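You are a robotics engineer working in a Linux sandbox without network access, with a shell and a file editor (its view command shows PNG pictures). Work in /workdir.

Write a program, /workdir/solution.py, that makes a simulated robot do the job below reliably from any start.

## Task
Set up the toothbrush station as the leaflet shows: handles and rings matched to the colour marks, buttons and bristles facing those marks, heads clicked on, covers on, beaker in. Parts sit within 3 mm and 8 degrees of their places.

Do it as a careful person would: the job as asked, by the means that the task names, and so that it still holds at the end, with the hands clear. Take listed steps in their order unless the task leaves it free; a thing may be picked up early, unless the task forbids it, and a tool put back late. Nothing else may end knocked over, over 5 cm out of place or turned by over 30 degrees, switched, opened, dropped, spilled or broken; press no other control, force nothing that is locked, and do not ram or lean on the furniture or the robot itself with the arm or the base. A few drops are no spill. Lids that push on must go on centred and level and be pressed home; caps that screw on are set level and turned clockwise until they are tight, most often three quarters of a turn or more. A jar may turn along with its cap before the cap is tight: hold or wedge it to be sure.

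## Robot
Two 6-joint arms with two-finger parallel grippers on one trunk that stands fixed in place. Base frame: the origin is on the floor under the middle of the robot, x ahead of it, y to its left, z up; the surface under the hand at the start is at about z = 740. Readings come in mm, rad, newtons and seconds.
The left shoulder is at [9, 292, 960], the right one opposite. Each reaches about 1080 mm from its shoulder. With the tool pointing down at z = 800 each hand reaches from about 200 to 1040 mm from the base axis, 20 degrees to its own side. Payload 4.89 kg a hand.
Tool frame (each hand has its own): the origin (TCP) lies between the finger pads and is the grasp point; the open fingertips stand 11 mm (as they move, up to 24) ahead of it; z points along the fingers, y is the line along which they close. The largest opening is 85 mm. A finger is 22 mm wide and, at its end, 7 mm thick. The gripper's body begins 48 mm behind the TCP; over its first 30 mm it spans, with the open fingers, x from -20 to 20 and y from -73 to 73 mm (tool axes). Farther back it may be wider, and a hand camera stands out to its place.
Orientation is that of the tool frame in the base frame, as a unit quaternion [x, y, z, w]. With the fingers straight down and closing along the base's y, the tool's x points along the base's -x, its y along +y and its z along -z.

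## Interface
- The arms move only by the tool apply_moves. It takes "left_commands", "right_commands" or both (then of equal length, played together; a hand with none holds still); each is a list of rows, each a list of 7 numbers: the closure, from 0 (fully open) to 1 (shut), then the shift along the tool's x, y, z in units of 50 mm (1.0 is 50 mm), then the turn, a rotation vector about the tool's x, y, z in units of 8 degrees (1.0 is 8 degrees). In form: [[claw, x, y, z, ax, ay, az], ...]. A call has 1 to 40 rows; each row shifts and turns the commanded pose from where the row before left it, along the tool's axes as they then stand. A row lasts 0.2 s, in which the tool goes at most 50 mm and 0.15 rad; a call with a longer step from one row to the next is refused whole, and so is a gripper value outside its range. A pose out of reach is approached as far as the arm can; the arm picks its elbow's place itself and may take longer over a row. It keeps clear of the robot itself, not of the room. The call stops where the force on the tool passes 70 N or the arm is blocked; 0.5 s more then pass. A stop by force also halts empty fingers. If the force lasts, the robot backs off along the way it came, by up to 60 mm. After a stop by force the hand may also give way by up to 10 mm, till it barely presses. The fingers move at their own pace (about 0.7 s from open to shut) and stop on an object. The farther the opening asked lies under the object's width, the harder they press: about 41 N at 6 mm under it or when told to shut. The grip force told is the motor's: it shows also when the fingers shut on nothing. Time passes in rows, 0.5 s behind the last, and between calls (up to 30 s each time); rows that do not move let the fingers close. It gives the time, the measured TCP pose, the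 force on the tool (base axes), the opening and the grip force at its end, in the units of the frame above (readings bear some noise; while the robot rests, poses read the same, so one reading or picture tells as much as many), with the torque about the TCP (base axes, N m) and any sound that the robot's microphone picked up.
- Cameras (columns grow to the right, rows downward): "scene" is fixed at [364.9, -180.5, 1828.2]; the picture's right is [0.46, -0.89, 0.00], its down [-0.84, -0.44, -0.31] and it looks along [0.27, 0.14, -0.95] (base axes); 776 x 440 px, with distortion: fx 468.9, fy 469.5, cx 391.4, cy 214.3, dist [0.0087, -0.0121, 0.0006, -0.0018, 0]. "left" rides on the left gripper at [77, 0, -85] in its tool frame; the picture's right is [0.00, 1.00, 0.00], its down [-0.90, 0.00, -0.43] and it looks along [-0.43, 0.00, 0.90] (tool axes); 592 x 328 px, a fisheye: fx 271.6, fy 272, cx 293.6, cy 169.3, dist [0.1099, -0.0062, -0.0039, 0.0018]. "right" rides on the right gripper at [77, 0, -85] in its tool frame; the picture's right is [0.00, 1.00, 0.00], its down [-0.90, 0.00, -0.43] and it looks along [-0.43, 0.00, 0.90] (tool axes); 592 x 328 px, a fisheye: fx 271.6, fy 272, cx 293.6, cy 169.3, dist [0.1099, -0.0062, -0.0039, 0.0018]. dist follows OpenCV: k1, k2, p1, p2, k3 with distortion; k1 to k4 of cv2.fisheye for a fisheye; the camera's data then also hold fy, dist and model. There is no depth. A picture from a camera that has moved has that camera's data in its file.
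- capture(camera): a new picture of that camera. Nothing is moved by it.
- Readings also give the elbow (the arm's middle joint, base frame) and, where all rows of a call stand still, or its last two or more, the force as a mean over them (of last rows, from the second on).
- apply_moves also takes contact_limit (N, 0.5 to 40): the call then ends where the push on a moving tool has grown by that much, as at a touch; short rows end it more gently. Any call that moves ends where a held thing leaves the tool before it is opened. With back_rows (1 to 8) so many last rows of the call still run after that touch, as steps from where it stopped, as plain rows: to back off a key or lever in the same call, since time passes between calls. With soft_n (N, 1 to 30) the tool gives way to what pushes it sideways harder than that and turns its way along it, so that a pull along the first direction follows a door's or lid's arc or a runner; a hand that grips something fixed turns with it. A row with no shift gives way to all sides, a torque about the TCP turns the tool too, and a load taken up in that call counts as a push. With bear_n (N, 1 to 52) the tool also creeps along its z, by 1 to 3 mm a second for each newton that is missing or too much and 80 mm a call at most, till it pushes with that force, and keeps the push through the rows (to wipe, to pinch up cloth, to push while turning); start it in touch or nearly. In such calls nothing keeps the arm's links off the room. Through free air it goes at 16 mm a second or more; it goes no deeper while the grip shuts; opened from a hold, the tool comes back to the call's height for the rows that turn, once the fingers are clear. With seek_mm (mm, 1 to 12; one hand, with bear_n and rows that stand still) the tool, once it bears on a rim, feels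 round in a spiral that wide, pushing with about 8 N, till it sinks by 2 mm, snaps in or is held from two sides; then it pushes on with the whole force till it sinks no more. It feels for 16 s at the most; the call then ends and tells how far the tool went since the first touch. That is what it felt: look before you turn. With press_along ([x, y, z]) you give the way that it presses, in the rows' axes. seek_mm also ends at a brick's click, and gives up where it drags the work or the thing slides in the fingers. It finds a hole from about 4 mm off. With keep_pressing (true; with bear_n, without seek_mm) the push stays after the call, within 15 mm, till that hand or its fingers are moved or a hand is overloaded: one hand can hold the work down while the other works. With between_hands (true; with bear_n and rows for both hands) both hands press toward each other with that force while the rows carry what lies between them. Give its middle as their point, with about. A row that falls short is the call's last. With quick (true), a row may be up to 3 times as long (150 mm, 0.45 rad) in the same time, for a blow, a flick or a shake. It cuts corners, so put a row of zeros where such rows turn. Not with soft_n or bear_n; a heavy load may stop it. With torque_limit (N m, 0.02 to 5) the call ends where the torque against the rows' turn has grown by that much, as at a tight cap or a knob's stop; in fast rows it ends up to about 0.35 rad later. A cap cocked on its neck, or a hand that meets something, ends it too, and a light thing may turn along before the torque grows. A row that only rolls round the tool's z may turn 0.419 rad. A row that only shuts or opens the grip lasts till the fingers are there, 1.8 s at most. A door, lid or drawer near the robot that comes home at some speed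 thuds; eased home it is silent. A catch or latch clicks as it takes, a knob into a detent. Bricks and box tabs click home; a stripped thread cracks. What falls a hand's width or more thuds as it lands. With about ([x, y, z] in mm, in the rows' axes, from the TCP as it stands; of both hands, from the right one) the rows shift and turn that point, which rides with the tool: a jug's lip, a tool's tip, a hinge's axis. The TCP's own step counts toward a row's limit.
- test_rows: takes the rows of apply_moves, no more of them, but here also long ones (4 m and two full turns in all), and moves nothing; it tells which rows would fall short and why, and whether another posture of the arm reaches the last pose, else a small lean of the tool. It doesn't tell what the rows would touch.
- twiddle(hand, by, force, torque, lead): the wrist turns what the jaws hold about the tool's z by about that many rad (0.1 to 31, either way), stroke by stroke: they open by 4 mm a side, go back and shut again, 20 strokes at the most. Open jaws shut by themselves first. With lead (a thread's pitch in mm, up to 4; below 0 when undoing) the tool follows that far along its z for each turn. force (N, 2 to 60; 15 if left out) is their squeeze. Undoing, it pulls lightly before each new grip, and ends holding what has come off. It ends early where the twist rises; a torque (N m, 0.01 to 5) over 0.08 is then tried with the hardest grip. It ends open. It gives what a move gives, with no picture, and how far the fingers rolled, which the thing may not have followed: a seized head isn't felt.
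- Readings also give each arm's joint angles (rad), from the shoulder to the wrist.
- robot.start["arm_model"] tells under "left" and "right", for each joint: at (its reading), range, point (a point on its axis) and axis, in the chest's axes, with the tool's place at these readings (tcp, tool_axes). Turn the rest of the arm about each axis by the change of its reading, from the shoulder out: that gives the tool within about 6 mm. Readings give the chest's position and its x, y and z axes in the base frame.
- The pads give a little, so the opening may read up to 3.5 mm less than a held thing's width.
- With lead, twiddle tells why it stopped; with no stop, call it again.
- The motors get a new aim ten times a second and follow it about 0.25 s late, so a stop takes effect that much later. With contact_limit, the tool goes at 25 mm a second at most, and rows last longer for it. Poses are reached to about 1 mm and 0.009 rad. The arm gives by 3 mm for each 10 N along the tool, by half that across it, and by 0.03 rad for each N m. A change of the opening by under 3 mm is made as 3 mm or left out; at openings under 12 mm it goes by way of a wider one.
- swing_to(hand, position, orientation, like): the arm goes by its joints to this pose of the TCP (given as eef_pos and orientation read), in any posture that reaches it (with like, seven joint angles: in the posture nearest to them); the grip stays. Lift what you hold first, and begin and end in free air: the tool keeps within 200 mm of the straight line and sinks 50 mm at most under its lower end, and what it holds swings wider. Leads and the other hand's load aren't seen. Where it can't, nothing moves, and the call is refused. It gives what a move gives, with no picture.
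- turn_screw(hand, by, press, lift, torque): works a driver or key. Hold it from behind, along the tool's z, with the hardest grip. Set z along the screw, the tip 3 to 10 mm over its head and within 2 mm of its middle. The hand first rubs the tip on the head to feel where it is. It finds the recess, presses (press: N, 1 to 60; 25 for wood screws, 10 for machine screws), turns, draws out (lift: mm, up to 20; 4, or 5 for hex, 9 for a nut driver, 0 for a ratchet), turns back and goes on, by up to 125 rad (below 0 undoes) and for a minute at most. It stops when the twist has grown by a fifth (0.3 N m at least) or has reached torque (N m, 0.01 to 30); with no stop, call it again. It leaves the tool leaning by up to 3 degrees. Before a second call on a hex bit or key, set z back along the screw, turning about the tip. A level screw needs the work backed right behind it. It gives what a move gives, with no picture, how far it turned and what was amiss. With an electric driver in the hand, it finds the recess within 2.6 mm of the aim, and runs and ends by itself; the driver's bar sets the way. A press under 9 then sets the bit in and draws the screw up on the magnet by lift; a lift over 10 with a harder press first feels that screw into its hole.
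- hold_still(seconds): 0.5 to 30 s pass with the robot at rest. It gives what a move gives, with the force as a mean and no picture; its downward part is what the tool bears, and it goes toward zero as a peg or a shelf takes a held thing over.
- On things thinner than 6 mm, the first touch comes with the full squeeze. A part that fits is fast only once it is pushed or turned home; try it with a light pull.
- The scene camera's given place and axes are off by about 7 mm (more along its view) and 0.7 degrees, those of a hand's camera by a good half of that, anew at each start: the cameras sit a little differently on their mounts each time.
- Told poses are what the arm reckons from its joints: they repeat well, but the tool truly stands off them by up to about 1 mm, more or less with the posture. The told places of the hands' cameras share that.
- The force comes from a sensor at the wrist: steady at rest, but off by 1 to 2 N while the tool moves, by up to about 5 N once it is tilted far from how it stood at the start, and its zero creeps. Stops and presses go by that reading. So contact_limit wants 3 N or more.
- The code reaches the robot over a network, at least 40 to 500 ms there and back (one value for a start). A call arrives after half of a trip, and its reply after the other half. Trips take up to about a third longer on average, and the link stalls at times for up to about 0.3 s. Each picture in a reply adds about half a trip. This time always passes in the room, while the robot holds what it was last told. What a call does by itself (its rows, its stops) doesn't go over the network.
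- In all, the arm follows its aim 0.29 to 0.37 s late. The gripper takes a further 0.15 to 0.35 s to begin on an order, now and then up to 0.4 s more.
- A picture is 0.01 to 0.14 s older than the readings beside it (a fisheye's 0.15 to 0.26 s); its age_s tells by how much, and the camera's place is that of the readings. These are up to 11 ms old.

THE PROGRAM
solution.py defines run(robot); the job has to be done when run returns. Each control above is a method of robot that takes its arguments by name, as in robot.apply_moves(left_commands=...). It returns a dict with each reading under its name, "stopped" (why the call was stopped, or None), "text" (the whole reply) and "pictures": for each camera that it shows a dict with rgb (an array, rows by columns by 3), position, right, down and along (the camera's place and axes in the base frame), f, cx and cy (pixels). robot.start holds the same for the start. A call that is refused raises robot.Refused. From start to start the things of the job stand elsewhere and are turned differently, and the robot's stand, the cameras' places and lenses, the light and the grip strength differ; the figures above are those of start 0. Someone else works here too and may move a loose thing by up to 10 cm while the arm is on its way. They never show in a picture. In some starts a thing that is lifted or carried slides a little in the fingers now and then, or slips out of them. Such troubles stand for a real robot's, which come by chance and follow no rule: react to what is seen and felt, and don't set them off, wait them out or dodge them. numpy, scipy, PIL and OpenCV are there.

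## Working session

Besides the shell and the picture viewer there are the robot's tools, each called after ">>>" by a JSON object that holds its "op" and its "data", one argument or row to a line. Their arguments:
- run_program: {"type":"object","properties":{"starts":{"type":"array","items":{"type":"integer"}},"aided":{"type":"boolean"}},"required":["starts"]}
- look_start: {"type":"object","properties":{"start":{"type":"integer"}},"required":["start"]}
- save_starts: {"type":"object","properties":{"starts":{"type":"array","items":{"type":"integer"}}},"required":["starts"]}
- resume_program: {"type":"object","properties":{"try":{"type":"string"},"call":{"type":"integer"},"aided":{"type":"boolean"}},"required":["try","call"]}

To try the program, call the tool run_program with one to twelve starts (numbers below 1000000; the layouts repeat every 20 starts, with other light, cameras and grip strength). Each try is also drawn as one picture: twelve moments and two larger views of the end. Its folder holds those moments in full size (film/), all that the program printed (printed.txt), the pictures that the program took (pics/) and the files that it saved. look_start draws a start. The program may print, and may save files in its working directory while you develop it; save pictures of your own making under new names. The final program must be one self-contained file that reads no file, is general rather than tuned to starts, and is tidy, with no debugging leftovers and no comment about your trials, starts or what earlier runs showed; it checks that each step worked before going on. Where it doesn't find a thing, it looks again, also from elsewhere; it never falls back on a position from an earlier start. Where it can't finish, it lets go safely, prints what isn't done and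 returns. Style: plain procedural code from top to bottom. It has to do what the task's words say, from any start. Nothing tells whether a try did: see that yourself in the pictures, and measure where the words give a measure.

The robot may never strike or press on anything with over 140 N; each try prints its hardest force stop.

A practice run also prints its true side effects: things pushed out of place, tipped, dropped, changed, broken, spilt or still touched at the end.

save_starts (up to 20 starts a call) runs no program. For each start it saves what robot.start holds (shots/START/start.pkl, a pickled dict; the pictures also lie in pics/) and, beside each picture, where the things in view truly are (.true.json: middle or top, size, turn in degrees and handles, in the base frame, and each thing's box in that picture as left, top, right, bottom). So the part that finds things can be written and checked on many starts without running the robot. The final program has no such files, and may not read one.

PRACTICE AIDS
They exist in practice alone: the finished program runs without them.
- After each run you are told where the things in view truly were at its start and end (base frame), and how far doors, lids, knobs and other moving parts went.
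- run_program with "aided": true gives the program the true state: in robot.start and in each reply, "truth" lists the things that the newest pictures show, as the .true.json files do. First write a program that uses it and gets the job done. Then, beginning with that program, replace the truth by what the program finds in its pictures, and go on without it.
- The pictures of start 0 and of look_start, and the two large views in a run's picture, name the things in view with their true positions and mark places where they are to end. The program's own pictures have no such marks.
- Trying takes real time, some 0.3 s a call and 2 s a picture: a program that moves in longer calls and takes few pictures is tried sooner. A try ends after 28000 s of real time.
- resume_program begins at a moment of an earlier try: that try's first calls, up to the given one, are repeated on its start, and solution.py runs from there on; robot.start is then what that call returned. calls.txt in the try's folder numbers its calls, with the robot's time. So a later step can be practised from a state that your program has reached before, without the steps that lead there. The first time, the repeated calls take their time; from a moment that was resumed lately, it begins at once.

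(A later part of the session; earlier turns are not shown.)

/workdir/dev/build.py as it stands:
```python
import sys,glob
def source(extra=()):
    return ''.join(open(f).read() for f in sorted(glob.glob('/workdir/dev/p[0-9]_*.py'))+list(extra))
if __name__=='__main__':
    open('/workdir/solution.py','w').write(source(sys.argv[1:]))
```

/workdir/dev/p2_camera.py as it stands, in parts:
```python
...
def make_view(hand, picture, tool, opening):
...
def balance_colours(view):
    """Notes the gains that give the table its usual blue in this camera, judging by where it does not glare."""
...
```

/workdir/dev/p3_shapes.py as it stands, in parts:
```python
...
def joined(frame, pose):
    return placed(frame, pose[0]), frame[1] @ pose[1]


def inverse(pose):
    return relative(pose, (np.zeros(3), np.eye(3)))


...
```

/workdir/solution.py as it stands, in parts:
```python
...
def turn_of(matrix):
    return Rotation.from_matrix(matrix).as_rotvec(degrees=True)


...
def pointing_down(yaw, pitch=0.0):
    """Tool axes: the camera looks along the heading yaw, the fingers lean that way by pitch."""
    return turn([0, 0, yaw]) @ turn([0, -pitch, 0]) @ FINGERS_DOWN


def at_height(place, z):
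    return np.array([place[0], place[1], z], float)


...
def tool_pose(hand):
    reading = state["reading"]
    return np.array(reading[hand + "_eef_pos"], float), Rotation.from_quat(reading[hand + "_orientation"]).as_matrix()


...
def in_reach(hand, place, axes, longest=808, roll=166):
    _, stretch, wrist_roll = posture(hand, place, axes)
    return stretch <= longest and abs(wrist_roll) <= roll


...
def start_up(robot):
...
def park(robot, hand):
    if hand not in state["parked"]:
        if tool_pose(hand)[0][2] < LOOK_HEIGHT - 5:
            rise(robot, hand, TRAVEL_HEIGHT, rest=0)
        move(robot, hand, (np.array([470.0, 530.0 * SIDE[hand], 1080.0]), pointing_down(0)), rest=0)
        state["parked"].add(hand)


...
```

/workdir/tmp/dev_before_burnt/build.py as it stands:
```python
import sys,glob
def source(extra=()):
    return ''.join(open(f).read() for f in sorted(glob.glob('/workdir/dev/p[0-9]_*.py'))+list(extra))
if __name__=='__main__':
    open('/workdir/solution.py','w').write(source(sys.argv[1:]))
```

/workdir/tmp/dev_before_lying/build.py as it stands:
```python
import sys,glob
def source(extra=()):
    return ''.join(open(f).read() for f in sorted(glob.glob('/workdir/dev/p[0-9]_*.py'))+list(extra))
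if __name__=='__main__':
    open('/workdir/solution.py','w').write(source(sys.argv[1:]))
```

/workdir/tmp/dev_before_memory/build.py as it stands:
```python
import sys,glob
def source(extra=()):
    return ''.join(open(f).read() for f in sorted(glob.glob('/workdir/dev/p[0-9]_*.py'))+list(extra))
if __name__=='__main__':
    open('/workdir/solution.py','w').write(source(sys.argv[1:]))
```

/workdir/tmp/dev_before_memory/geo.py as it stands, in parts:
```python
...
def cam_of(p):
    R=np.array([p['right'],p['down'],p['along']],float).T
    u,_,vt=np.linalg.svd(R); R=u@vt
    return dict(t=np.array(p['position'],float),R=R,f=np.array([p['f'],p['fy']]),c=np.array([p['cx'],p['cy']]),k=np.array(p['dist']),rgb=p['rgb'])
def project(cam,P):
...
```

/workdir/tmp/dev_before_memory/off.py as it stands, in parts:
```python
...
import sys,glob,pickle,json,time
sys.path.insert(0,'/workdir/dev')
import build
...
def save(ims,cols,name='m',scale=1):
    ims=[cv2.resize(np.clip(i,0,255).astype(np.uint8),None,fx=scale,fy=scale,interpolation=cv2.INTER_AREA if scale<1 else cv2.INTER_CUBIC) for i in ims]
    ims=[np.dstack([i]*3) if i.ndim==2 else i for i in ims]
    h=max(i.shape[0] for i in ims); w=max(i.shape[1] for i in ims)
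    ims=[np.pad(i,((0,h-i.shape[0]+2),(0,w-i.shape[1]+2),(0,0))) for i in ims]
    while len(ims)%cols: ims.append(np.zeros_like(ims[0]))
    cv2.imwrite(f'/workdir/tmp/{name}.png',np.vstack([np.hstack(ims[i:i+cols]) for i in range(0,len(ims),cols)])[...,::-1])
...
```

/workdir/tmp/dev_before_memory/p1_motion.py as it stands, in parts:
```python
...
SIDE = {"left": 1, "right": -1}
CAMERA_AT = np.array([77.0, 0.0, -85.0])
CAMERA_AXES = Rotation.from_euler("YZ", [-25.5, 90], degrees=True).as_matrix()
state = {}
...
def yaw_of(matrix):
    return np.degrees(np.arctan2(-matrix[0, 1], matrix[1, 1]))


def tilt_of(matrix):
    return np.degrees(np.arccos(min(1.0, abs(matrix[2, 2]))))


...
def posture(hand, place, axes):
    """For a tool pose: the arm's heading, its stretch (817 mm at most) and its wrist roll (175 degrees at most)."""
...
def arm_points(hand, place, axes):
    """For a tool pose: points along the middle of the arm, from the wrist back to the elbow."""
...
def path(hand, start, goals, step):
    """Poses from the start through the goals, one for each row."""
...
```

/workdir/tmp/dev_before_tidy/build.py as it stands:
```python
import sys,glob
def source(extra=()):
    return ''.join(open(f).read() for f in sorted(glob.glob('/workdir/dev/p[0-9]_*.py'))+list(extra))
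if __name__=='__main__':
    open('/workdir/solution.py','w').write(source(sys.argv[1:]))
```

View /workdir/runs/033_start87/film.png

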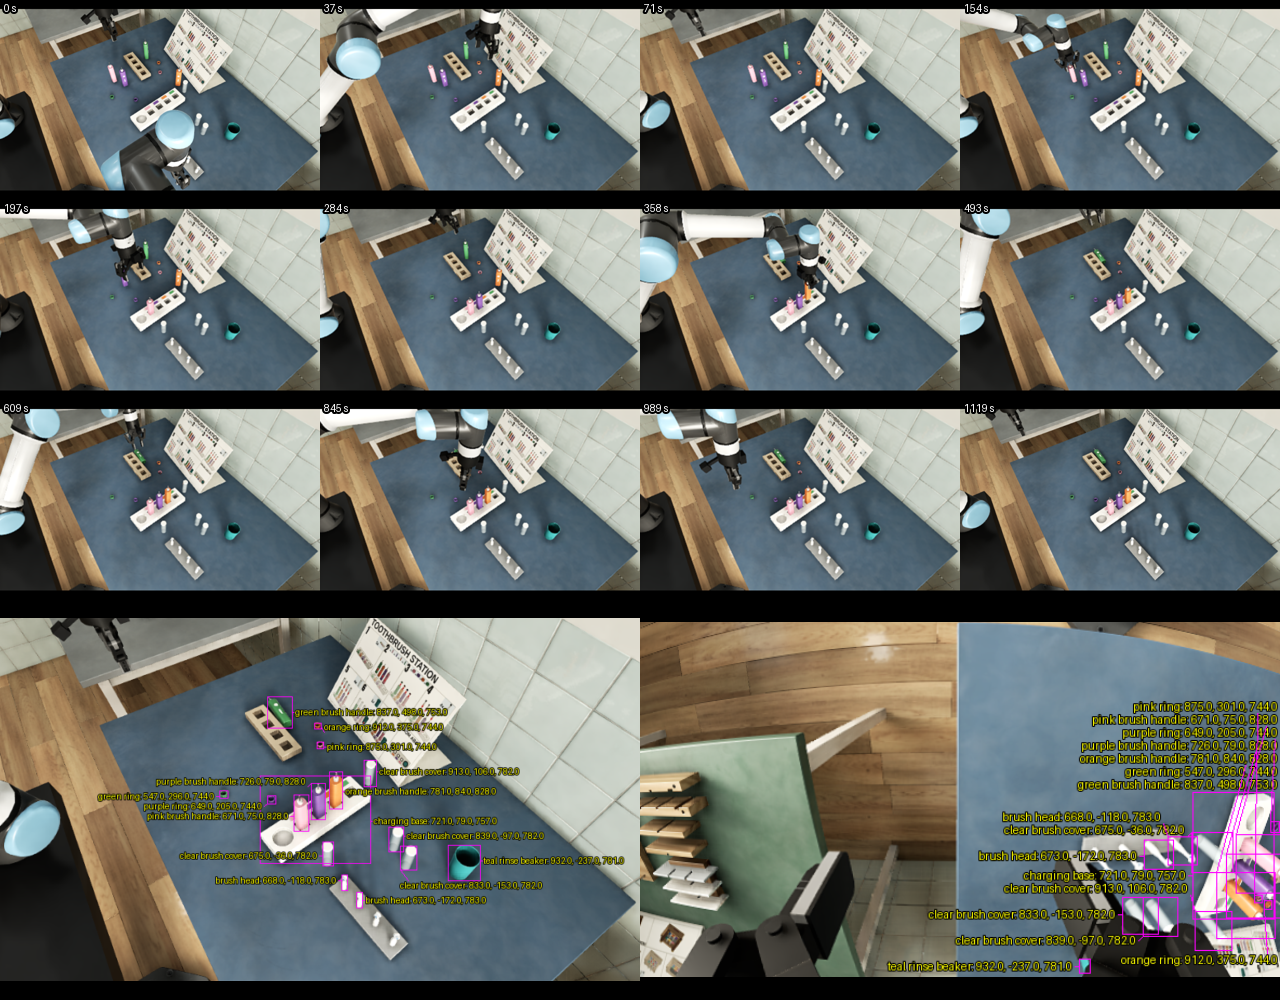

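View /workdir/runs/033_start84/film.png

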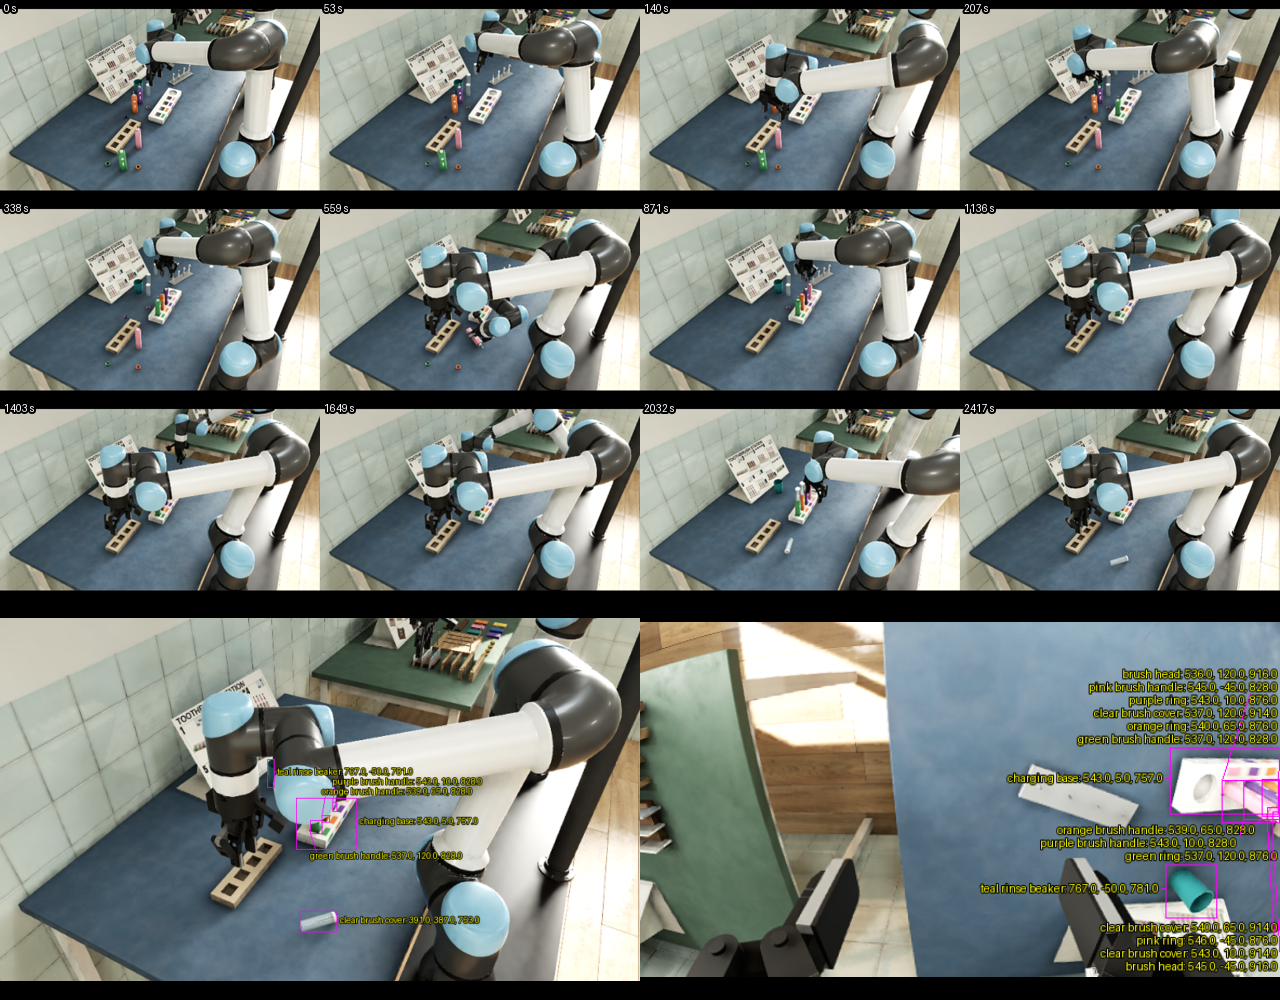

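```bash
cd /workdir && cat > tmp/runpics.py <<'EOF'
# helpers: views of a run made with the final build (pictures + json only)
import sys; sys.path.insert(0,'/workdir/dev')
from off import *
import os
def pics_of(d):
    calls=[l.split() for l in open(f'/workdir/runs/{d}/calls.txt') if l[0].isdigit()]
    caps=[(int(c[0]),float(c[1])) for c in calls if c[3]=='capture']
    fs=sorted((f for f in os.listdir(f'/workdir/runs/{d}/pics') if f.endswith('.png') and not f.startswith('000')),key=lambda f:int(f.split('_')[0]))
    assert len(fs)==len(caps),(len(fs),len(caps))
    out=[]
    for f,(c,t) in zip(fs,caps):
        j=json.load(open(f'/workdir/runs/{d}/pics/{f[:-4]}.json'))
        A=np.array([j['right'],j['down'],j['along']]).T; A=Rotation.from_matrix(A).as_matrix()
        out.append(dict(file=f'/workdir/runs/{d}/pics/{f}',call=c,t=t,hand=f[:-4].split('_')[1],json=j,tool=joined((np.array(j['position']),A),inverse((CAMERA_AT,CAMERA_AXES)))))
    return out
def rgb_of(p): return cv2.imread(p['file'])[...,::-1].copy()
def pv(p,opening=85.): return make_view(p['hand'],dict(p['json'],rgb=rgb_of(p)),p['tool'],opening)
def start_gains(d):
    for h in SIDE:
        j=json.load(open(f'/workdir/runs/{d}/pics/000_{h}.json')); A=Rotation.from_matrix(np.array([j['right'],j['down'],j['along']]).T).as_matrix()
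        state['gains'][h]=np.ones(3)
        balance_colours(make_view(h,dict(j,rgb=cv2.imread(f'/workdir/runs/{d}/pics/000_{h}.png')[...,::-1]),joined((np.array(j['position']),A),inverse((CAMERA_AT,CAMERA_AXES))),85.))
def listing(P,a,b):
    print('; '.join(f"{i}:c{p['call']}{p['hand'][0]} {p['tool'][0].round().astype(int).tolist()}y{yaw_of(p['tool'][1]):.0f}t{tilt_of(p['tool'][1]):.0f}".replace(', ',',') for i,p in list(enumerate(P))[a:b]))
def sheet(P,idx,cols=4,scale=.6,name='m'):
    ims=[]
    for i in idx:
        im=rgb_of(P[i]); cv2.putText(im,f"{i} c{P[i]['call']}",(5,25),0,.8,(255,0,0),2); ims.append(im)
    save(ims,cols,name,scale)
EOF
cat > tmp/h1.py <<'EOF'
from runpics import *
P=pics_of('033_start87'); print(len(P)); listing(P,66,130)
EOF
cd tmp && python3 h1.py
```

```text
215
66:c154l [912,166,859]y-41t0; 67:c156l [912,166,859]y-41t0; 68:c159l [780,84,1065]y-173t0; 69:c161l [781,84,923]y-174t0; 70:c163l [779,84,900]y-173t0; 71:c166l [780,83,873]y-173t0; 72:c168l [780,83,872]y-173t0; 73:c170l [780,83,936]y-173t0; 74:c172l [780,83,981]y-173t0; 75:c175l [751,162,1015]y-70t8; 76:c177l [715,30,1015]y39t8; 77:c180r [479,-120,1065]y0t10; 78:c182r [478,-470,1063]y0t10; 79:c184r [650,-361,1065]y-0t10; 80:c186r [647,-21,1064]y-0t10; 81:c188r [800,-110,1064]y0t9; 82:c190r [798,-410,1066]y-0t10; 83:c193l [479,159,1065]y0t10; 84:c195l [479,509,1065]y0t10; 85:c197l [650,399,1064]y0t10; 86:c199l [649,59,1064]y0t10; 87:c201l [799,150,1065]y0t10; 88:c203l [801,450,1065]y0t10; 89:c205l [709,522,1015]y-12t8; 90:c207l [742,408,1015]y44t8; 91:c209l [853,370,1016]y99t8; 92:c213l [837,509,848]y86t20; 93:c215l [838,510,805]y86t20; 94:c217l [838,510,786]y86t20; 95:c220l [737,407,1014]y42t8; 96:c222l [708,526,1014]y-12t8; 97:c224l [786,621,1014]y-67t8; 98:c228l [836,489,850]y86t20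; 99:c230l [836,489,805]y86t20; 100:c232l [837,490,787]y86t20; 101:c235l [792,370,1014]y71t8; 102:c237l [709,462,1015]y15t9; 103:c239l [735,581,1015]y-39t8; 104:c243l [837,490,849]y-94t20; 105:c245l [836,490,805]y-94t20; 106:c247l [837,489,787]y-94t20; 107:c250l [707,524,1015]y-11t8; 108:c252l [741,406,1014]y43t8; 109:c254l [856,366,1015]y98t8; 110:c258l [839,510,849]y86t20; 111:c260l [838,510,805]y86t20; 112:c262l [838,509,786]y86t20; 113:c265l [739,408,1015]y43t8; 114:c267l [708,525,1016]y-12t8; 115:c269l [786,620,1015]y-68t8; 116:c273l [836,490,848]y86t20; 117:c275l [837,490,805]y86t20; 118:c277l [837,489,787]y86t20; 119:c280l [793,372,1015]y70t8; 120:c282l [709,461,1015]y16t8; 121:c284l [735,582,1014]y-40t8; 122:c288l [836,489,850]y-94t20; 123:c290l [837,489,805]y-94t20; 124:c292l [837,489,787]y-94t20; 125:c296r [478,-120,1065]y40t10; 126:c298r [478,-470,1065]y40t10; 127:c300r [649,-361,1065]y40t10; 128:c302r [648,-20,1065]y40t10; 129:c304r [799,-111,1064]y40t9
```

```bash
cd /workdir/tmp && cat > h1.py <<'EOF'
from runpics import *
P=pics_of('033_start87'); listing(P,48,66); listing(P,130,215); sheet(P,[89,90,91,92,93,94,104,105,106],3,.75)
EOF
python3 h1.py | cut -c1-3500
```

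```text
48:c110l [725,78,874]y-175t0; 49:c112l [725,78,873]y-175t0; 50:c114l [725,78,937]y-175t0; 51:c116l [724,78,982]y-175t0; 52:c119l [699,159,1014]y-72t8; 53:c121l [658,26,1015]y38t8; 54:c123l [836,376,1015]y67t8; 55:c125l [783,440,1016]y12t8; 56:c127l [805,524,1015]y-42t8; 57:c130l [874,460,968]y-118t0; 58:c132l [874,460,922]y-118t0; 59:c134l [874,460,860]y-119t0; 60:c136l [874,460,860]y-119t0; 61:c143l [869,249,1015]y-63t8; 62:c145l [820,178,1015]y-8t8; 63:c147l [848,98,1015]y47t8; 64:c150l [912,166,967]y-37t2; 65:c152l [912,165,923]y-39t0
130:c306r [797,-410,1065]y40t10; 131:c310l [478,160,1063]y40t10; 132:c312l [479,509,1064]y40t10; 133:c314l [650,400,1065]y40t10; 134:c316l [651,59,1063]y40t10; 135:c318l [799,150,1065]y40t10; 136:c320l [799,449,1065]y40t10; 137:c322l [707,523,1015]y-11t8; 138:c324l [740,406,1015]y44t8; 139:c326l [856,366,1015]y98t8; 140:c330l [838,508,850]y86t20; 141:c332l [838,510,805]y86t20; 142:c334l [838,510,787]y86t20; 143:c337l [739,407,1014]y43t8; 144:c339l [707,526,1014]y-12t8; 145:c341l [786,620,1015]y-67t8; 146:c345l [837,489,850]y87t20; 147:c347l [838,489,804]y87t20; 148:c349l [836,490,787]y86t20; 149:c352l [792,372,1015]y71t8; 150:c354l [709,462,1015]y16t8; 151:c356l [734,581,1015]y-39t8; 152:c360l [837,489,850]y-94t20; 153:c362l [837,489,804]y-94t20; 154:c364l [837,489,787]y-94t20; 155:c368r [479,-120,1064]y-40t10; 156:c370r [480,-470,1064]y-40t10; 157:c372r [649,-361,1065]y-40t10; 158:c374r [650,-20,1065]y-40t10; 159:c376r [799,-110,1065]y-40t10; 160:c378r [798,-410,1065]y-40t10; 161:c382l [480,160,1066]y-40t10; 162:c384l [481,509,1065]y-40t10; 163:c386l [649,399,1065]y-40t10; 164:c388l [650,59,1064]y-40t10; 165:c390l [799,150,1065]y-40t10; 166:c392l [800,450,1065]y-40t10; 167:c394l [708,522,1015]y-12t8; 168:c396l [741,406,1014]y43t8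; 169:c398l [857,368,1015]y98t8; 170:c402l [838,510,849]y87t20; 171:c404l [838,510,805]y86t20; 172:c406l [838,510,787]y86t20; 173:c409l [739,408,1015]y42t8; 174:c411l [708,526,1015]y-12t8; 175:c413l [786,619,1015]y-67t8; 176:c417l [838,511,848]y86t20; 177:c419l [838,510,806]y86t20; 178:c421l [839,509,785]y86t20; 179:c424l [793,372,1016]y71t8; 180:c426l [709,462,1016]y16t8; 181:c428l [735,581,1015]y-40t8; 182:c432l [837,488,849]y-94t0; 183:c434l [836,488,802]y-94t0; 184:c436l [836,487,784]y-94t0; 185:c440r [478,-121,1064]y0t10; 186:c442r [478,-471,1065]y0t10; 187:c444r [649,-361,1064]y0t10; 188:c446r [650,-21,1064]y0t10; 189:c448r [799,-111,1065]y-0t9; 190:c450r [800,-410,1063]y0t10; 191:c454l [479,160,1065]y-0t10; 192:c456l [478,508,1064]y0t10; 193:c458l [650,399,1066]y-0t10; 194:c460l [650,60,1066]y-0t10; 195:c462l [799,149,1064]y0t10; 196:c464l [800,449,1065]y0t10; 197:c466l [707,524,1015]y-12t8; 198:c468l [741,406,1015]y44t8; 199:c470l [855,367,1015]y98t8; 200:c474l [837,510,849]y86t20; 201:c476l [838,510,805]y86t20; 202:c478l [839,510,779]y86t20; 203:c481l [739,407,1015]y43t8; 204:c483l [707,526,1015]y-12t8; 205:c485l [785,620,1015]y-68t8; 206:c489l [838,510,849]y86t20; 207:c491l [837,509,805]y86t20; 208:c493l [838,510,779]y86t20; 209:c496l [791,372,1015]y70t8; 210:c498l [709,461,1015]y16t8; 211:c500l [734,582,1015]y-40t8; 212:c504l [837,509,850]y-94t20; 213:c506l [837,509,805]y-94t20; 214:c508l [838,509,780]y-94t20
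```

View /workdir/tmp/m.png

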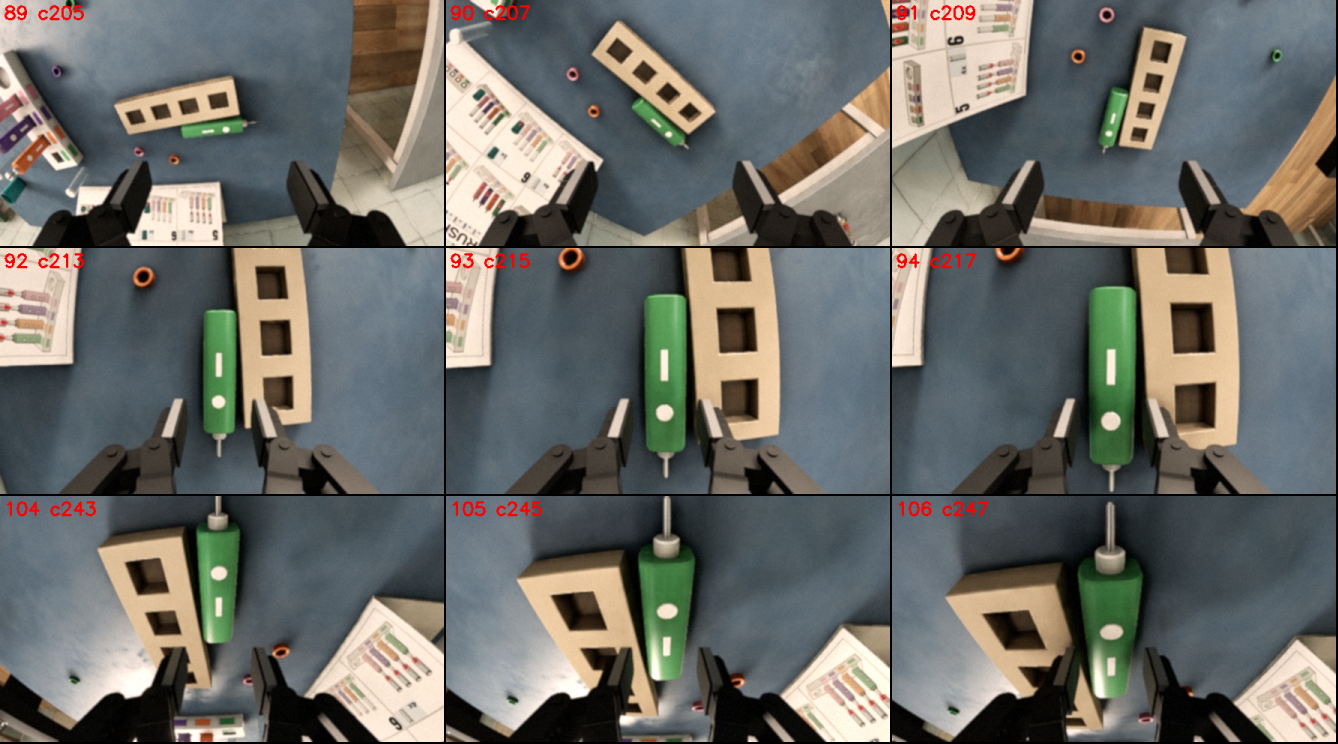

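```bash
cd /workdir/tmp && cat > h1.py <<'EOF'
from runpics import *
P=pics_of('033_start84'); print(len(P)); 
n=len(P)
i0=[i for i,p in enumerate(P) if p['t']>1640][0]
print('; '.join(f"{i}:c{p['call']}{p['hand'][0]} {p['tool'][0].round().astype(int).tolist()}t{tilt_of(p['tool'][1]):.0f}".replace(', ',',') for i,p in list(enumerate(P))[i0:] if not (p['tool'][0][2]>1060 and 8<tilt_of(p['tool'][1])<12)))
EOF
python3 h1.py | cut -c1-5000
```

```text
446
307:c729r [752,-153,859]t0; 308:c731r [752,-154,815]t0; 309:c733r [752,-154,815]t0; 310:c736r [540,65,1064]t1; 311:c738r [541,65,1056]t0; 312:c740r [541,65,1033]t0; 313:c743r [539,64,1002]t1; 314:c747r [541,65,947]t1; 315:c749r [541,65,947]t0; 316:c751r [541,65,991]t0; 317:c753r [541,65,1036]t1; 318:c756r [515,74,1015]t8; 319:c758r [540,38,1016]t8; 320:c760r [703,-386,1014]t8; 321:c762r [658,-291,1015]t8; 322:c764r [706,-199,1015]t8; 323:c767r [771,-292,905]t0; 324:c769r [772,-293,859]t0; 325:c771r [771,-293,815]t1; 326:c773r [771,-293,815]t1; 327:c780r [395,-333,1015]t8; 328:c782r [341,-394,1015]t8; 329:c784r [342,-500,1014]t8; 330:c787r [411,-446,905]t10; 331:c789r [412,-447,859]t10; 332:c791r [412,-446,815]t10; 333:c793r [412,-446,815]t10; 335:c798r [543,11,1057]t10; 336:c800r [544,10,1034]t10; 337:c803r [543,10,1001]t10; 338:c807r [544,10,955]t10; 339:c811r [544,11,956]t10; 340:c815r [544,10,947]t10; 341:c817r [544,10,947]t10; 342:c819r [544,10,991]t10; 343:c821r [544,10,1035]t10; 344:c824r [520,21,1015]t8; 345:c826r [541,-17,1015]t8; 358:c853l [617,-226,1011]t8; 359:c855l [567,-116,1015]t8; 360:c857l [630,-10,1016]t8; 361:c860l [699,-111,847]t0; 362:c862l [700,-111,804]t0; 363:c864l [700,-112,767]t1; 364:c866l [700,-112,767]t1; 377:c899l [576,-124,1015]t8; 378:c901l [643,-21,1015]t8; 379:c903l [766,-16,1015]t8; 380:c906l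 [710,-143,851]t20; 381:c908l [710,-143,805]t20; 382:c910l [709,-142,769]t20; 383:c912l [709,-142,769]t20; 384:c914l [478,324,810]t21; 385:c920l [410,212,1014]t8; 386:c922l [344,315,1015]t8; 387:c924l [389,430,1015]t8; 388:c927l [474,350,849]t45; 389:c929l [474,351,804]t45; 390:c931l [474,351,768]t45; 391:c933l [474,351,768]t45; 392:c935l [458,353,940]t44; 393:c942l [364,388,1016]t8; 394:c944l [382,284,1014]t8; 395:c946l [477,239,1015]t8; 396:c949l [427,440,849]t46; 397:c951l [426,441,803]t46; 398:c953l [426,441,767]t47; 399:c955l [426,441,767]t47; 400:c957l [428,440,972]t42; 401:c965l [368,353,1015]t8; 402:c967l [340,450,1014]t8; 403:c969l [382,539,1015]t8; 404:c972l [377,373,897]t45; 405:c974l [376,372,896]t45; 406:c976l [376,372,894]t44; 407:c980l [376,372,894]t44; 420:c1012l [341,468,1014]t8; 421:c1014l [341,347,1015]t8; 422:c1016l [352,261,1015]t8; 423:c1019l [377,372,895]t45; 424:c1021l [377,372,893]t45; 425:c1023l [377,372,893]t45; 426:c1027l [377,372,893]t45; 439:c1059l [341,409,1014]t8; 440:c1061l [339,293,1015]t8; 441:c1063l [417,259,1015]t8; 442:c1066l [377,372,895]t45; 443:c1068l [375,373,895]t45; 444:c1070l [377,372,893]t45; 445:c1074l [377,372,893]t45
```

```bash
cd /workdir/tmp && cat > h1.py <<'EOF'
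from runpics import *
P=pics_of('033_start84'); sheet(P,[361,364,383,384,387,391,392,393,399,400,402,404,406,407,420,426],4,.6)
print([(i,round(yaw_of(P[i]['tool'][1]))) for i in (364,383,384,391,392,399,400,404,406,426)])
EOF
python3 h1.py; sed -n '926,982p' ../runs/033_start84/calls.txt | awk '{printf "%s:%s%s ", $1,$2,substr($4,1,1)}'
```

```text
[(364, -91), (383, 89), (384, 105), (391, 105), (392, 0), (399, 118), (400, 0), (404, -133), (406, -134), (426, -133)]
926:2050.5a 927:2050.8c 928:2054.5a 929:2054.8c 930:2058.2a 931:2058.4c 932:2060.7a 933:2061.0c 934:2068.8a 935:2069.1c 936:2078.3a 937:2086.1a 938:2087.5a 939:2089.2a 940:2093.7a 941:2095.6a 942:2095.8c 943:2099.0a 944:2099.3c 945:2102.5a 946:2102.8c 947:2106.8a 948:2110.7a 949:2110.9c 950:2114.7a 951:2115.0c 952:2118.4a 953:2118.7c 954:2120.3a 955:2120.5c 956:2128.4a 957:2128.6c 958:2137.7a 959:2146.5a 960:2149.4a 961:2150.9a 962:2152.5a 963:2157.3a 964:2159.4a 965:2159.6c 966:2162.8a 967:2163.1c 968:2166.3a 969:2166.5c 970:2170.5a 971:2174.4a 972:2174.7c 973:2176.1a 974:2176.3c 975:2177.8a 976:2178.0c 977:2187.1a 978:2193.1a 979:2194.6a 980:2194.9c 981:2196.5a 982:2198.1a 
```

View /workdir/tmp/m.png

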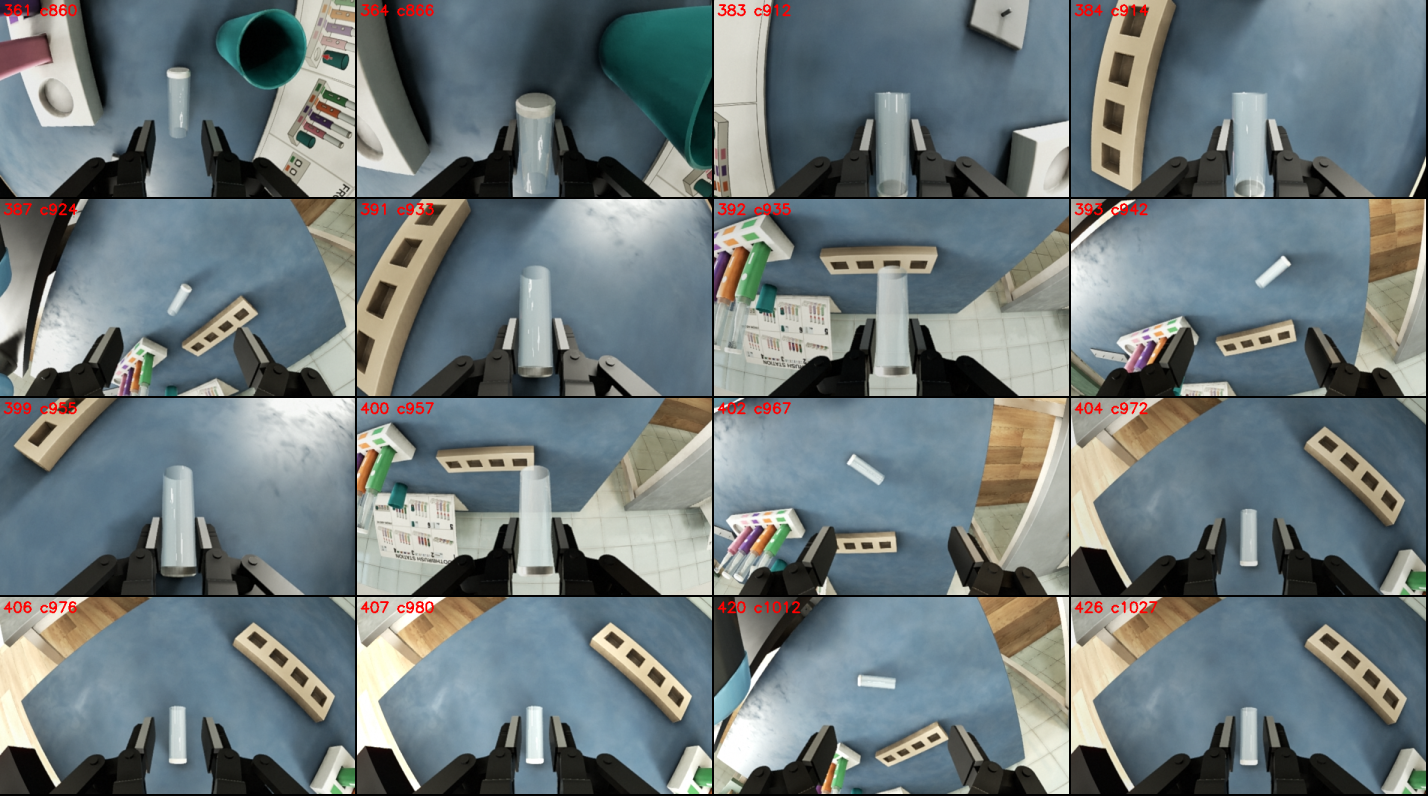

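```bash
cd /workdir/tmp && cat > h1.py <<'EOF'
from runpics import *
P=pics_of('033_start84')
for i in (384,391,392,399,400,404,406,426):
    t=P[i]['tool']; print(i,t[0],np.round(posture('left',*t),1),'pts',arm_points('left',*t)[[0,1,3,-1]].round().astype(int).tolist())
s=pickle.load(open('/workdir/shots/0/start.pkl','rb'))
for k,v in s['arm_model']['left'].items(): print(k,np.round(v,3).tolist())
print(state['shoulder'])
EOF
python3 h1.py; cat ../dev/t_drop.py
```

```text
384 [477.88 323.66 810.4 ] [ 18.  283.8  86.9] pts [[455, 408, 1036], [361, 377, 1038], [319, 504, 1038], [134, 444, 1378]]
391 [473.86 351.2  768.33] [ 34.9 265.4  62.8] pts [[431, 516, 940], [354, 462, 973], [277, 572, 973], [196, 514, 1352]]
392 [458.43 352.66 940.04] [ 17.5 153.2 -12.8] pts [[290, 353, 1114], [220, 331, 1047], [180, 458, 1047], [-22, 394, 1376]]
399 [426.05 440.65 767.08] [ 55.3 218.6  52.5] pts [[344, 597, 933], [293, 523, 977], [184, 599, 977], [140, 535, 1361]]
400 [428.26 440.08 972.24] [ 45.4 155.3 -36.8] pts [[265, 438, 1151], [206, 379, 1097], [112, 472, 1097], [-128, 229, 1291]]
404 [376.72 373.03 896.81] [ -10.   152.1 -132.6] pts [[260, 249, 1069], [174, 264, 1022], [197, 396, 1022], [53, 421, 1385]]
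406 [376.48 371.64 893.98] [  -9.9  151.4 -133. ] pts [[260, 250, 1068], [174, 265, 1020], [197, 396, 1020], [55, 421, 1385]]
426 [377.13 372.38 893.41] [ -10.2  152.6 -132.3] pts [[261, 248, 1066], [175, 264, 1019], [198, 395, 1019], [61, 420, 1385]]
at [0.379, 0.245, 0.0, 1.541, 1.786, 1.571, 0.379]
range [[-2.967, 2.967], [-1.658, 1.955], [0.0, 0.0], [0.035, 2.862], [-1.152, 4.765], [-2.967, 2.967], [-3.054, 3.054]]
point [[60.0, 420.0, 0.0], [8.9, 291.8, 0.0], [8.9, 291.8, 0.0], [153.2, 375.3, 412.3], [508.9, 233.6, 328.5], [461.9, 115.6, 328.5], [554.8, 78.6, 228.6]]
axis [[0.0, 0.0, -1.0], [0.37, 0.929, 0.0], [0.0, 0.0, 0.0], [0.37, 0.929, 0.0], [-0.37, -0.929, 0.0], [0.929, -0.37, 0.0], [-0.0, 0.0, 1.0]]


def _run(robot):
    rng=np.random.default_rng(int(abs(robot.start['left_eef_pos'][0]*10)))
    start_up(robot); survey(robot)
    parts=[t for t in state['things'] if t['kind'] in LIFTS and t['pose']]
    order=[p for k,n in (('head',4),('cover',4),('ring',4),('beaker',1),('handle',2)) for p in [q for q in parts if q['kind']==k][:n]]
    for part in order:
        kind=part['kind']; slot=4 if kind=='beaker' else int(rng.integers(4)); goal=place_for(kind,slot)
        if not part['pose']: continue
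        plan=plan_move(part,goal,[])
        if not plan: continue
        hand=plan['hand']; views=look_around(robot,hand,middle_of(part),(-30,30))
        if not follow(part,views): continue
        held=pick_up(robot,part,plan,views)
        if not held: continue
        here=tool_pose(hand); there=tool_for(goal,held,0)
        poses=path(hand,here,[(here[0]+UP*30,here[1])],8.0)+path(hand,(here[0]+UP*30,here[1]),[(at_height(here[0],TRAVEL_HEIGHT),here[1]),(at_height(there[0],TRAVEL_HEIGHT),there[1])],35.0)
        n=int(rng.integers(6,min(len(poses),20)))
        place,axes=here; rows=[]
        for i,(p,a) in enumerate(poses[:n+3]):
            sw=turn_of(axes.T@a); sw*=min(1,8.4/(np.linalg.norm(sw)+1e-9))
            rows.append([closure(hand) if i<n-2 else 1-open_width(kind,plan['width'])/85,*(axes.T@(p-place)/50).tolist(),*(sw/8).tolist()]); place,axes=p,axes@turn(sw)
        state['opening'][hand]=open_width(kind,plan['width']); play(robot,hand,rows); state['held']=None
        P('DROP',nm(part),'from',here[0],'at',poses[n][0])
        look_around(robot,hand,at_height(poses[n][0],TABLE),(0,))
    CTX['tag']='after'
    for n in (0,1): survey_views(robot,n)
    for hand in SIDE: park(robot,hand)
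  File "/workdir/tmp/h1.py", line 6, in <module>
    for k,v in s['arm_model']['left'].items(): print(k,np.round(v,3).tolist())
                                                       ~~~~~~~~^^^^^
    return _wrapfunc(a, 'round', decimals=decimals, out=out)
    return _wrapit(obj, method, *args, **kwds)
    result = getattr(arr, method)(*args, **kwds)
numpy._core._exceptions._UFuncOutputCastingError: Cannot cast ufunc 'multiply' output from dtype('float64') to dtype('bool') with casting rule 'same_kind'
```

```bash
cd /workdir && cp solution.py tmp/solution_033.py && cat > dev/t_reach.py <<'EOF'


import pickle
def rows_to(hand, goals):
    place, axes = tool_pose(hand); rows = []
    for p, a in path(hand, (place, axes), goals, 45.0)[::-1][::3][::-1]:
        rows.append([0.0, *(axes.T @ (p - place) / 50).tolist(), *(turn_of(axes.T @ a) / 8).tolist()]); place, axes = p, a
    return rows
def run(robot):
    start_up(robot)
    hand = "left" if robot.start["left_eef_pos"][0] < 554.75 and robot.start["left_eef_pos"][0] > 554.65 else "right"
    park(robot, "right"); park(robot, "left")
    rng = np.random.default_rng(1); out = []
    while len(out) < 700:
        place = np.array([rng.uniform(290, 700), SIDE[hand] * rng.uniform(-450, 660), rng.choice([768, 820, 880])])
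        pitch = rng.choice([0, 20, -20, 45, -45, -55, 35, 45, -45]); yaw = rng.uniform(-180, 180)
        axes = pointing_down(yaw, pitch)
        if not in_reach(hand, place, axes): continue
        rows = rows_to(hand, [(at_height(place, 1065), axes), (place, axes)])
        try: r = robot.test_rows(**{hand + "_commands": rows})
        except robot.Refused as e: r = {"text": "REFUSED " + str(e)}
        out.append((hand, place, yaw, pitch, len(rows), {k: v for k, v in r.items() if k != "pictures"}))
    pickle.dump(out, open("reach.pkl", "wb"))
EOF
python3 dev/build.py dev/t_reach.py
```

```text
(no output)
```

>>> {"op": "run_program", "data": {
  "starts": [0,1],
  "aided": true
}}

```text
start 0: the program ran to its end; ended at 50 s after 702 calls; force stops 0; side effects: none; picture: runs/034_start0/film.png
truly, at the start (base frame, mm): charging base middle [552.0, -123.0, 757.0], turned -37.0 degrees; green brush handle middle [609.0, 42.0, 814.0], turned 41.0 degrees; green ring middle [526.0, 142.0, 744.0], turned -73.0 degrees; clear brush cover middle [760.0, -373.0, 782.0], turned -142.0 degrees; orange brush handle middle [695.0, 406.0, 814.0], turned -121.0 degrees; orange ring middle [606.0, 449.0, 744.0], turned 129.0 degrees; clear brush cover middle [729.0, -421.0, 782.0], turned -94.0 degrees; purple brush handle middle [538.0, 92.0, 814.0], turned -80.0 degrees; purple ring middle [666.0, 52.0, 744.0], turned -85.0 degrees; clear brush cover middle [750.0, -154.0, 782.0], turned -67.0 degrees; pink brush handle middle [842.0, -69.0, 814.0], turned -14.0 degrees; pink ring middle [767.0, 167.0, 744.0], turned 62.0 degrees; clear brush cover middle [823.0, -432.0, 782.0], turned 92.0 degrees; teal rinse beaker middle [751.0, -258.0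, 781.0], turned 98.0 degrees; brush head middle [642.0, -307.0, 783.0], turned -69.0 degrees; brush head middle [638.0, -361.0, 783.0], turned -134.0 degrees
truly, at the end (base frame, mm): charging base middle [552.0, -123.0, 757.0], turned -37.0 degrees; green brush handle middle [609.0, 42.0, 814.0], turned 41.0 degrees; green ring middle [526.0, 142.0, 744.0], turned -73.0 degrees; clear brush cover middle [760.0, -373.0, 782.0], turned -142.0 degrees; orange brush handle middle [695.0, 406.0, 814.0], turned -121.0 degrees; orange ring middle [606.0, 449.0, 744.0], turned 129.0 degrees; clear brush cover middle [729.0, -421.0, 782.0], turned -94.0 degrees; purple brush handle middle [538.0, 92.0, 814.0], turned -80.0 degrees; purple ring middle [666.0, 52.0, 744.0], turned -85.0 degrees; clear brush cover middle [750.0, -154.0, 782.0], turned -67.0 degrees; pink brush handle middle [842.0, -69.0, 814.0], turned -14.0 degrees; pink ring middle [767.0, 167.0, 744.0], turned 62.0 degrees; clear brush cover middle [823.0, -432.0, 782.0], turned 92.0 degrees; teal rinse beaker middle [751.0, -258.0, 781.0], turned 98.0 degrees; brush head middle [642.0, -307.0, 783.0], turned -69.0 degrees; brush head middle [638.0, -361.0, 783.0], turned -134.0 degrees

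start 1: the program ran to its end; ended at 80 s after 702 calls; force stops 0; side effects: none; picture: runs/034_start1/film.png
truly, at the start (base frame, mm): charging base middle [643.0, 166.0, 757.0], turned 170.0 degrees; green brush handle middle [482.0, 421.0, 814.0], turned 91.0 degrees; green ring middle [903.0, 426.0, 744.0], turned -108.0 degrees; clear brush cover middle [605.0, -178.0, 782.0], turned 135.0 degrees; orange brush handle middle [539.0, 474.0, 814.0], turned -102.0 degrees; orange ring middle [638.0, 487.0, 744.0], turned -158.0 degrees; clear brush cover middle [844.0, 43.0, 782.0], turned 107.0 degrees; purple brush handle middle [647.0, 324.0, 814.0], turned -124.0 degrees; purple ring middle [683.0, 586.0, 744.0], turned -87.0 degrees; clear brush cover middle [599.0, -317.0, 782.0], turned -18.0 degrees; pink brush handle middle [619.0, 389.0, 814.0], turned -174.0 degrees; pink ring middle [677.0, -7.0, 744.0], turned 114.0 degrees; clear brush cover middle [752.0, -386.0, 782.0], turned -111.0 degrees; teal rinse beaker middle [533.0, -134.0, 781.0], turned -113.0 degrees; brush head middle [741.0, -134.0, 783.0], turned -62.0 degrees; brush head middle [744.0, -188.0, 783.0], turned -127.0 degrees
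truly, at the end (base frame, mm): charging base middle [643.0, 166.0, 757.0], turned 170.0 degrees; green brush handle middle [482.0, 421.0, 814.0], turned 91.0 degrees; green ring middle [903.0, 426.0, 744.0], turned -108.0 degrees; clear brush cover middle [605.0, -178.0, 782.0], turned 135.0 degrees; orange brush handle middle [539.0, 474.0, 814.0], turned -102.0 degrees; orange ring middle [638.0, 487.0, 744.0], turned -158.0 degrees; clear brush cover middle [844.0, 43.0, 782.0], turned 107.0 degrees; purple brush handle middle [647.0, 324.0, 814.0], turned -124.0 degrees; purple ring middle [683.0, 586.0, 744.0], turned -87.0 degrees; clear brush cover middle [599.0, -317.0, 782.0], turned -18.0 degrees; pink brush handle middle [619.0, 389.0, 814.0], turned -174.0 degrees; pink ring middle [677.0, -7.0, 744.0], turned 114.0 degrees; clear brush cover middle [752.0, -386.0, 782.0], turned -111.0 degrees; teal rinse beaker middle [533.0, -134.0, 781.0], turned -113.0 degrees; brush head middle [741.0, -134.0, 783.0], turned -62.0 degrees; brush head middle [744.0, -188.0, 783.0], turned -127.0 degrees
```

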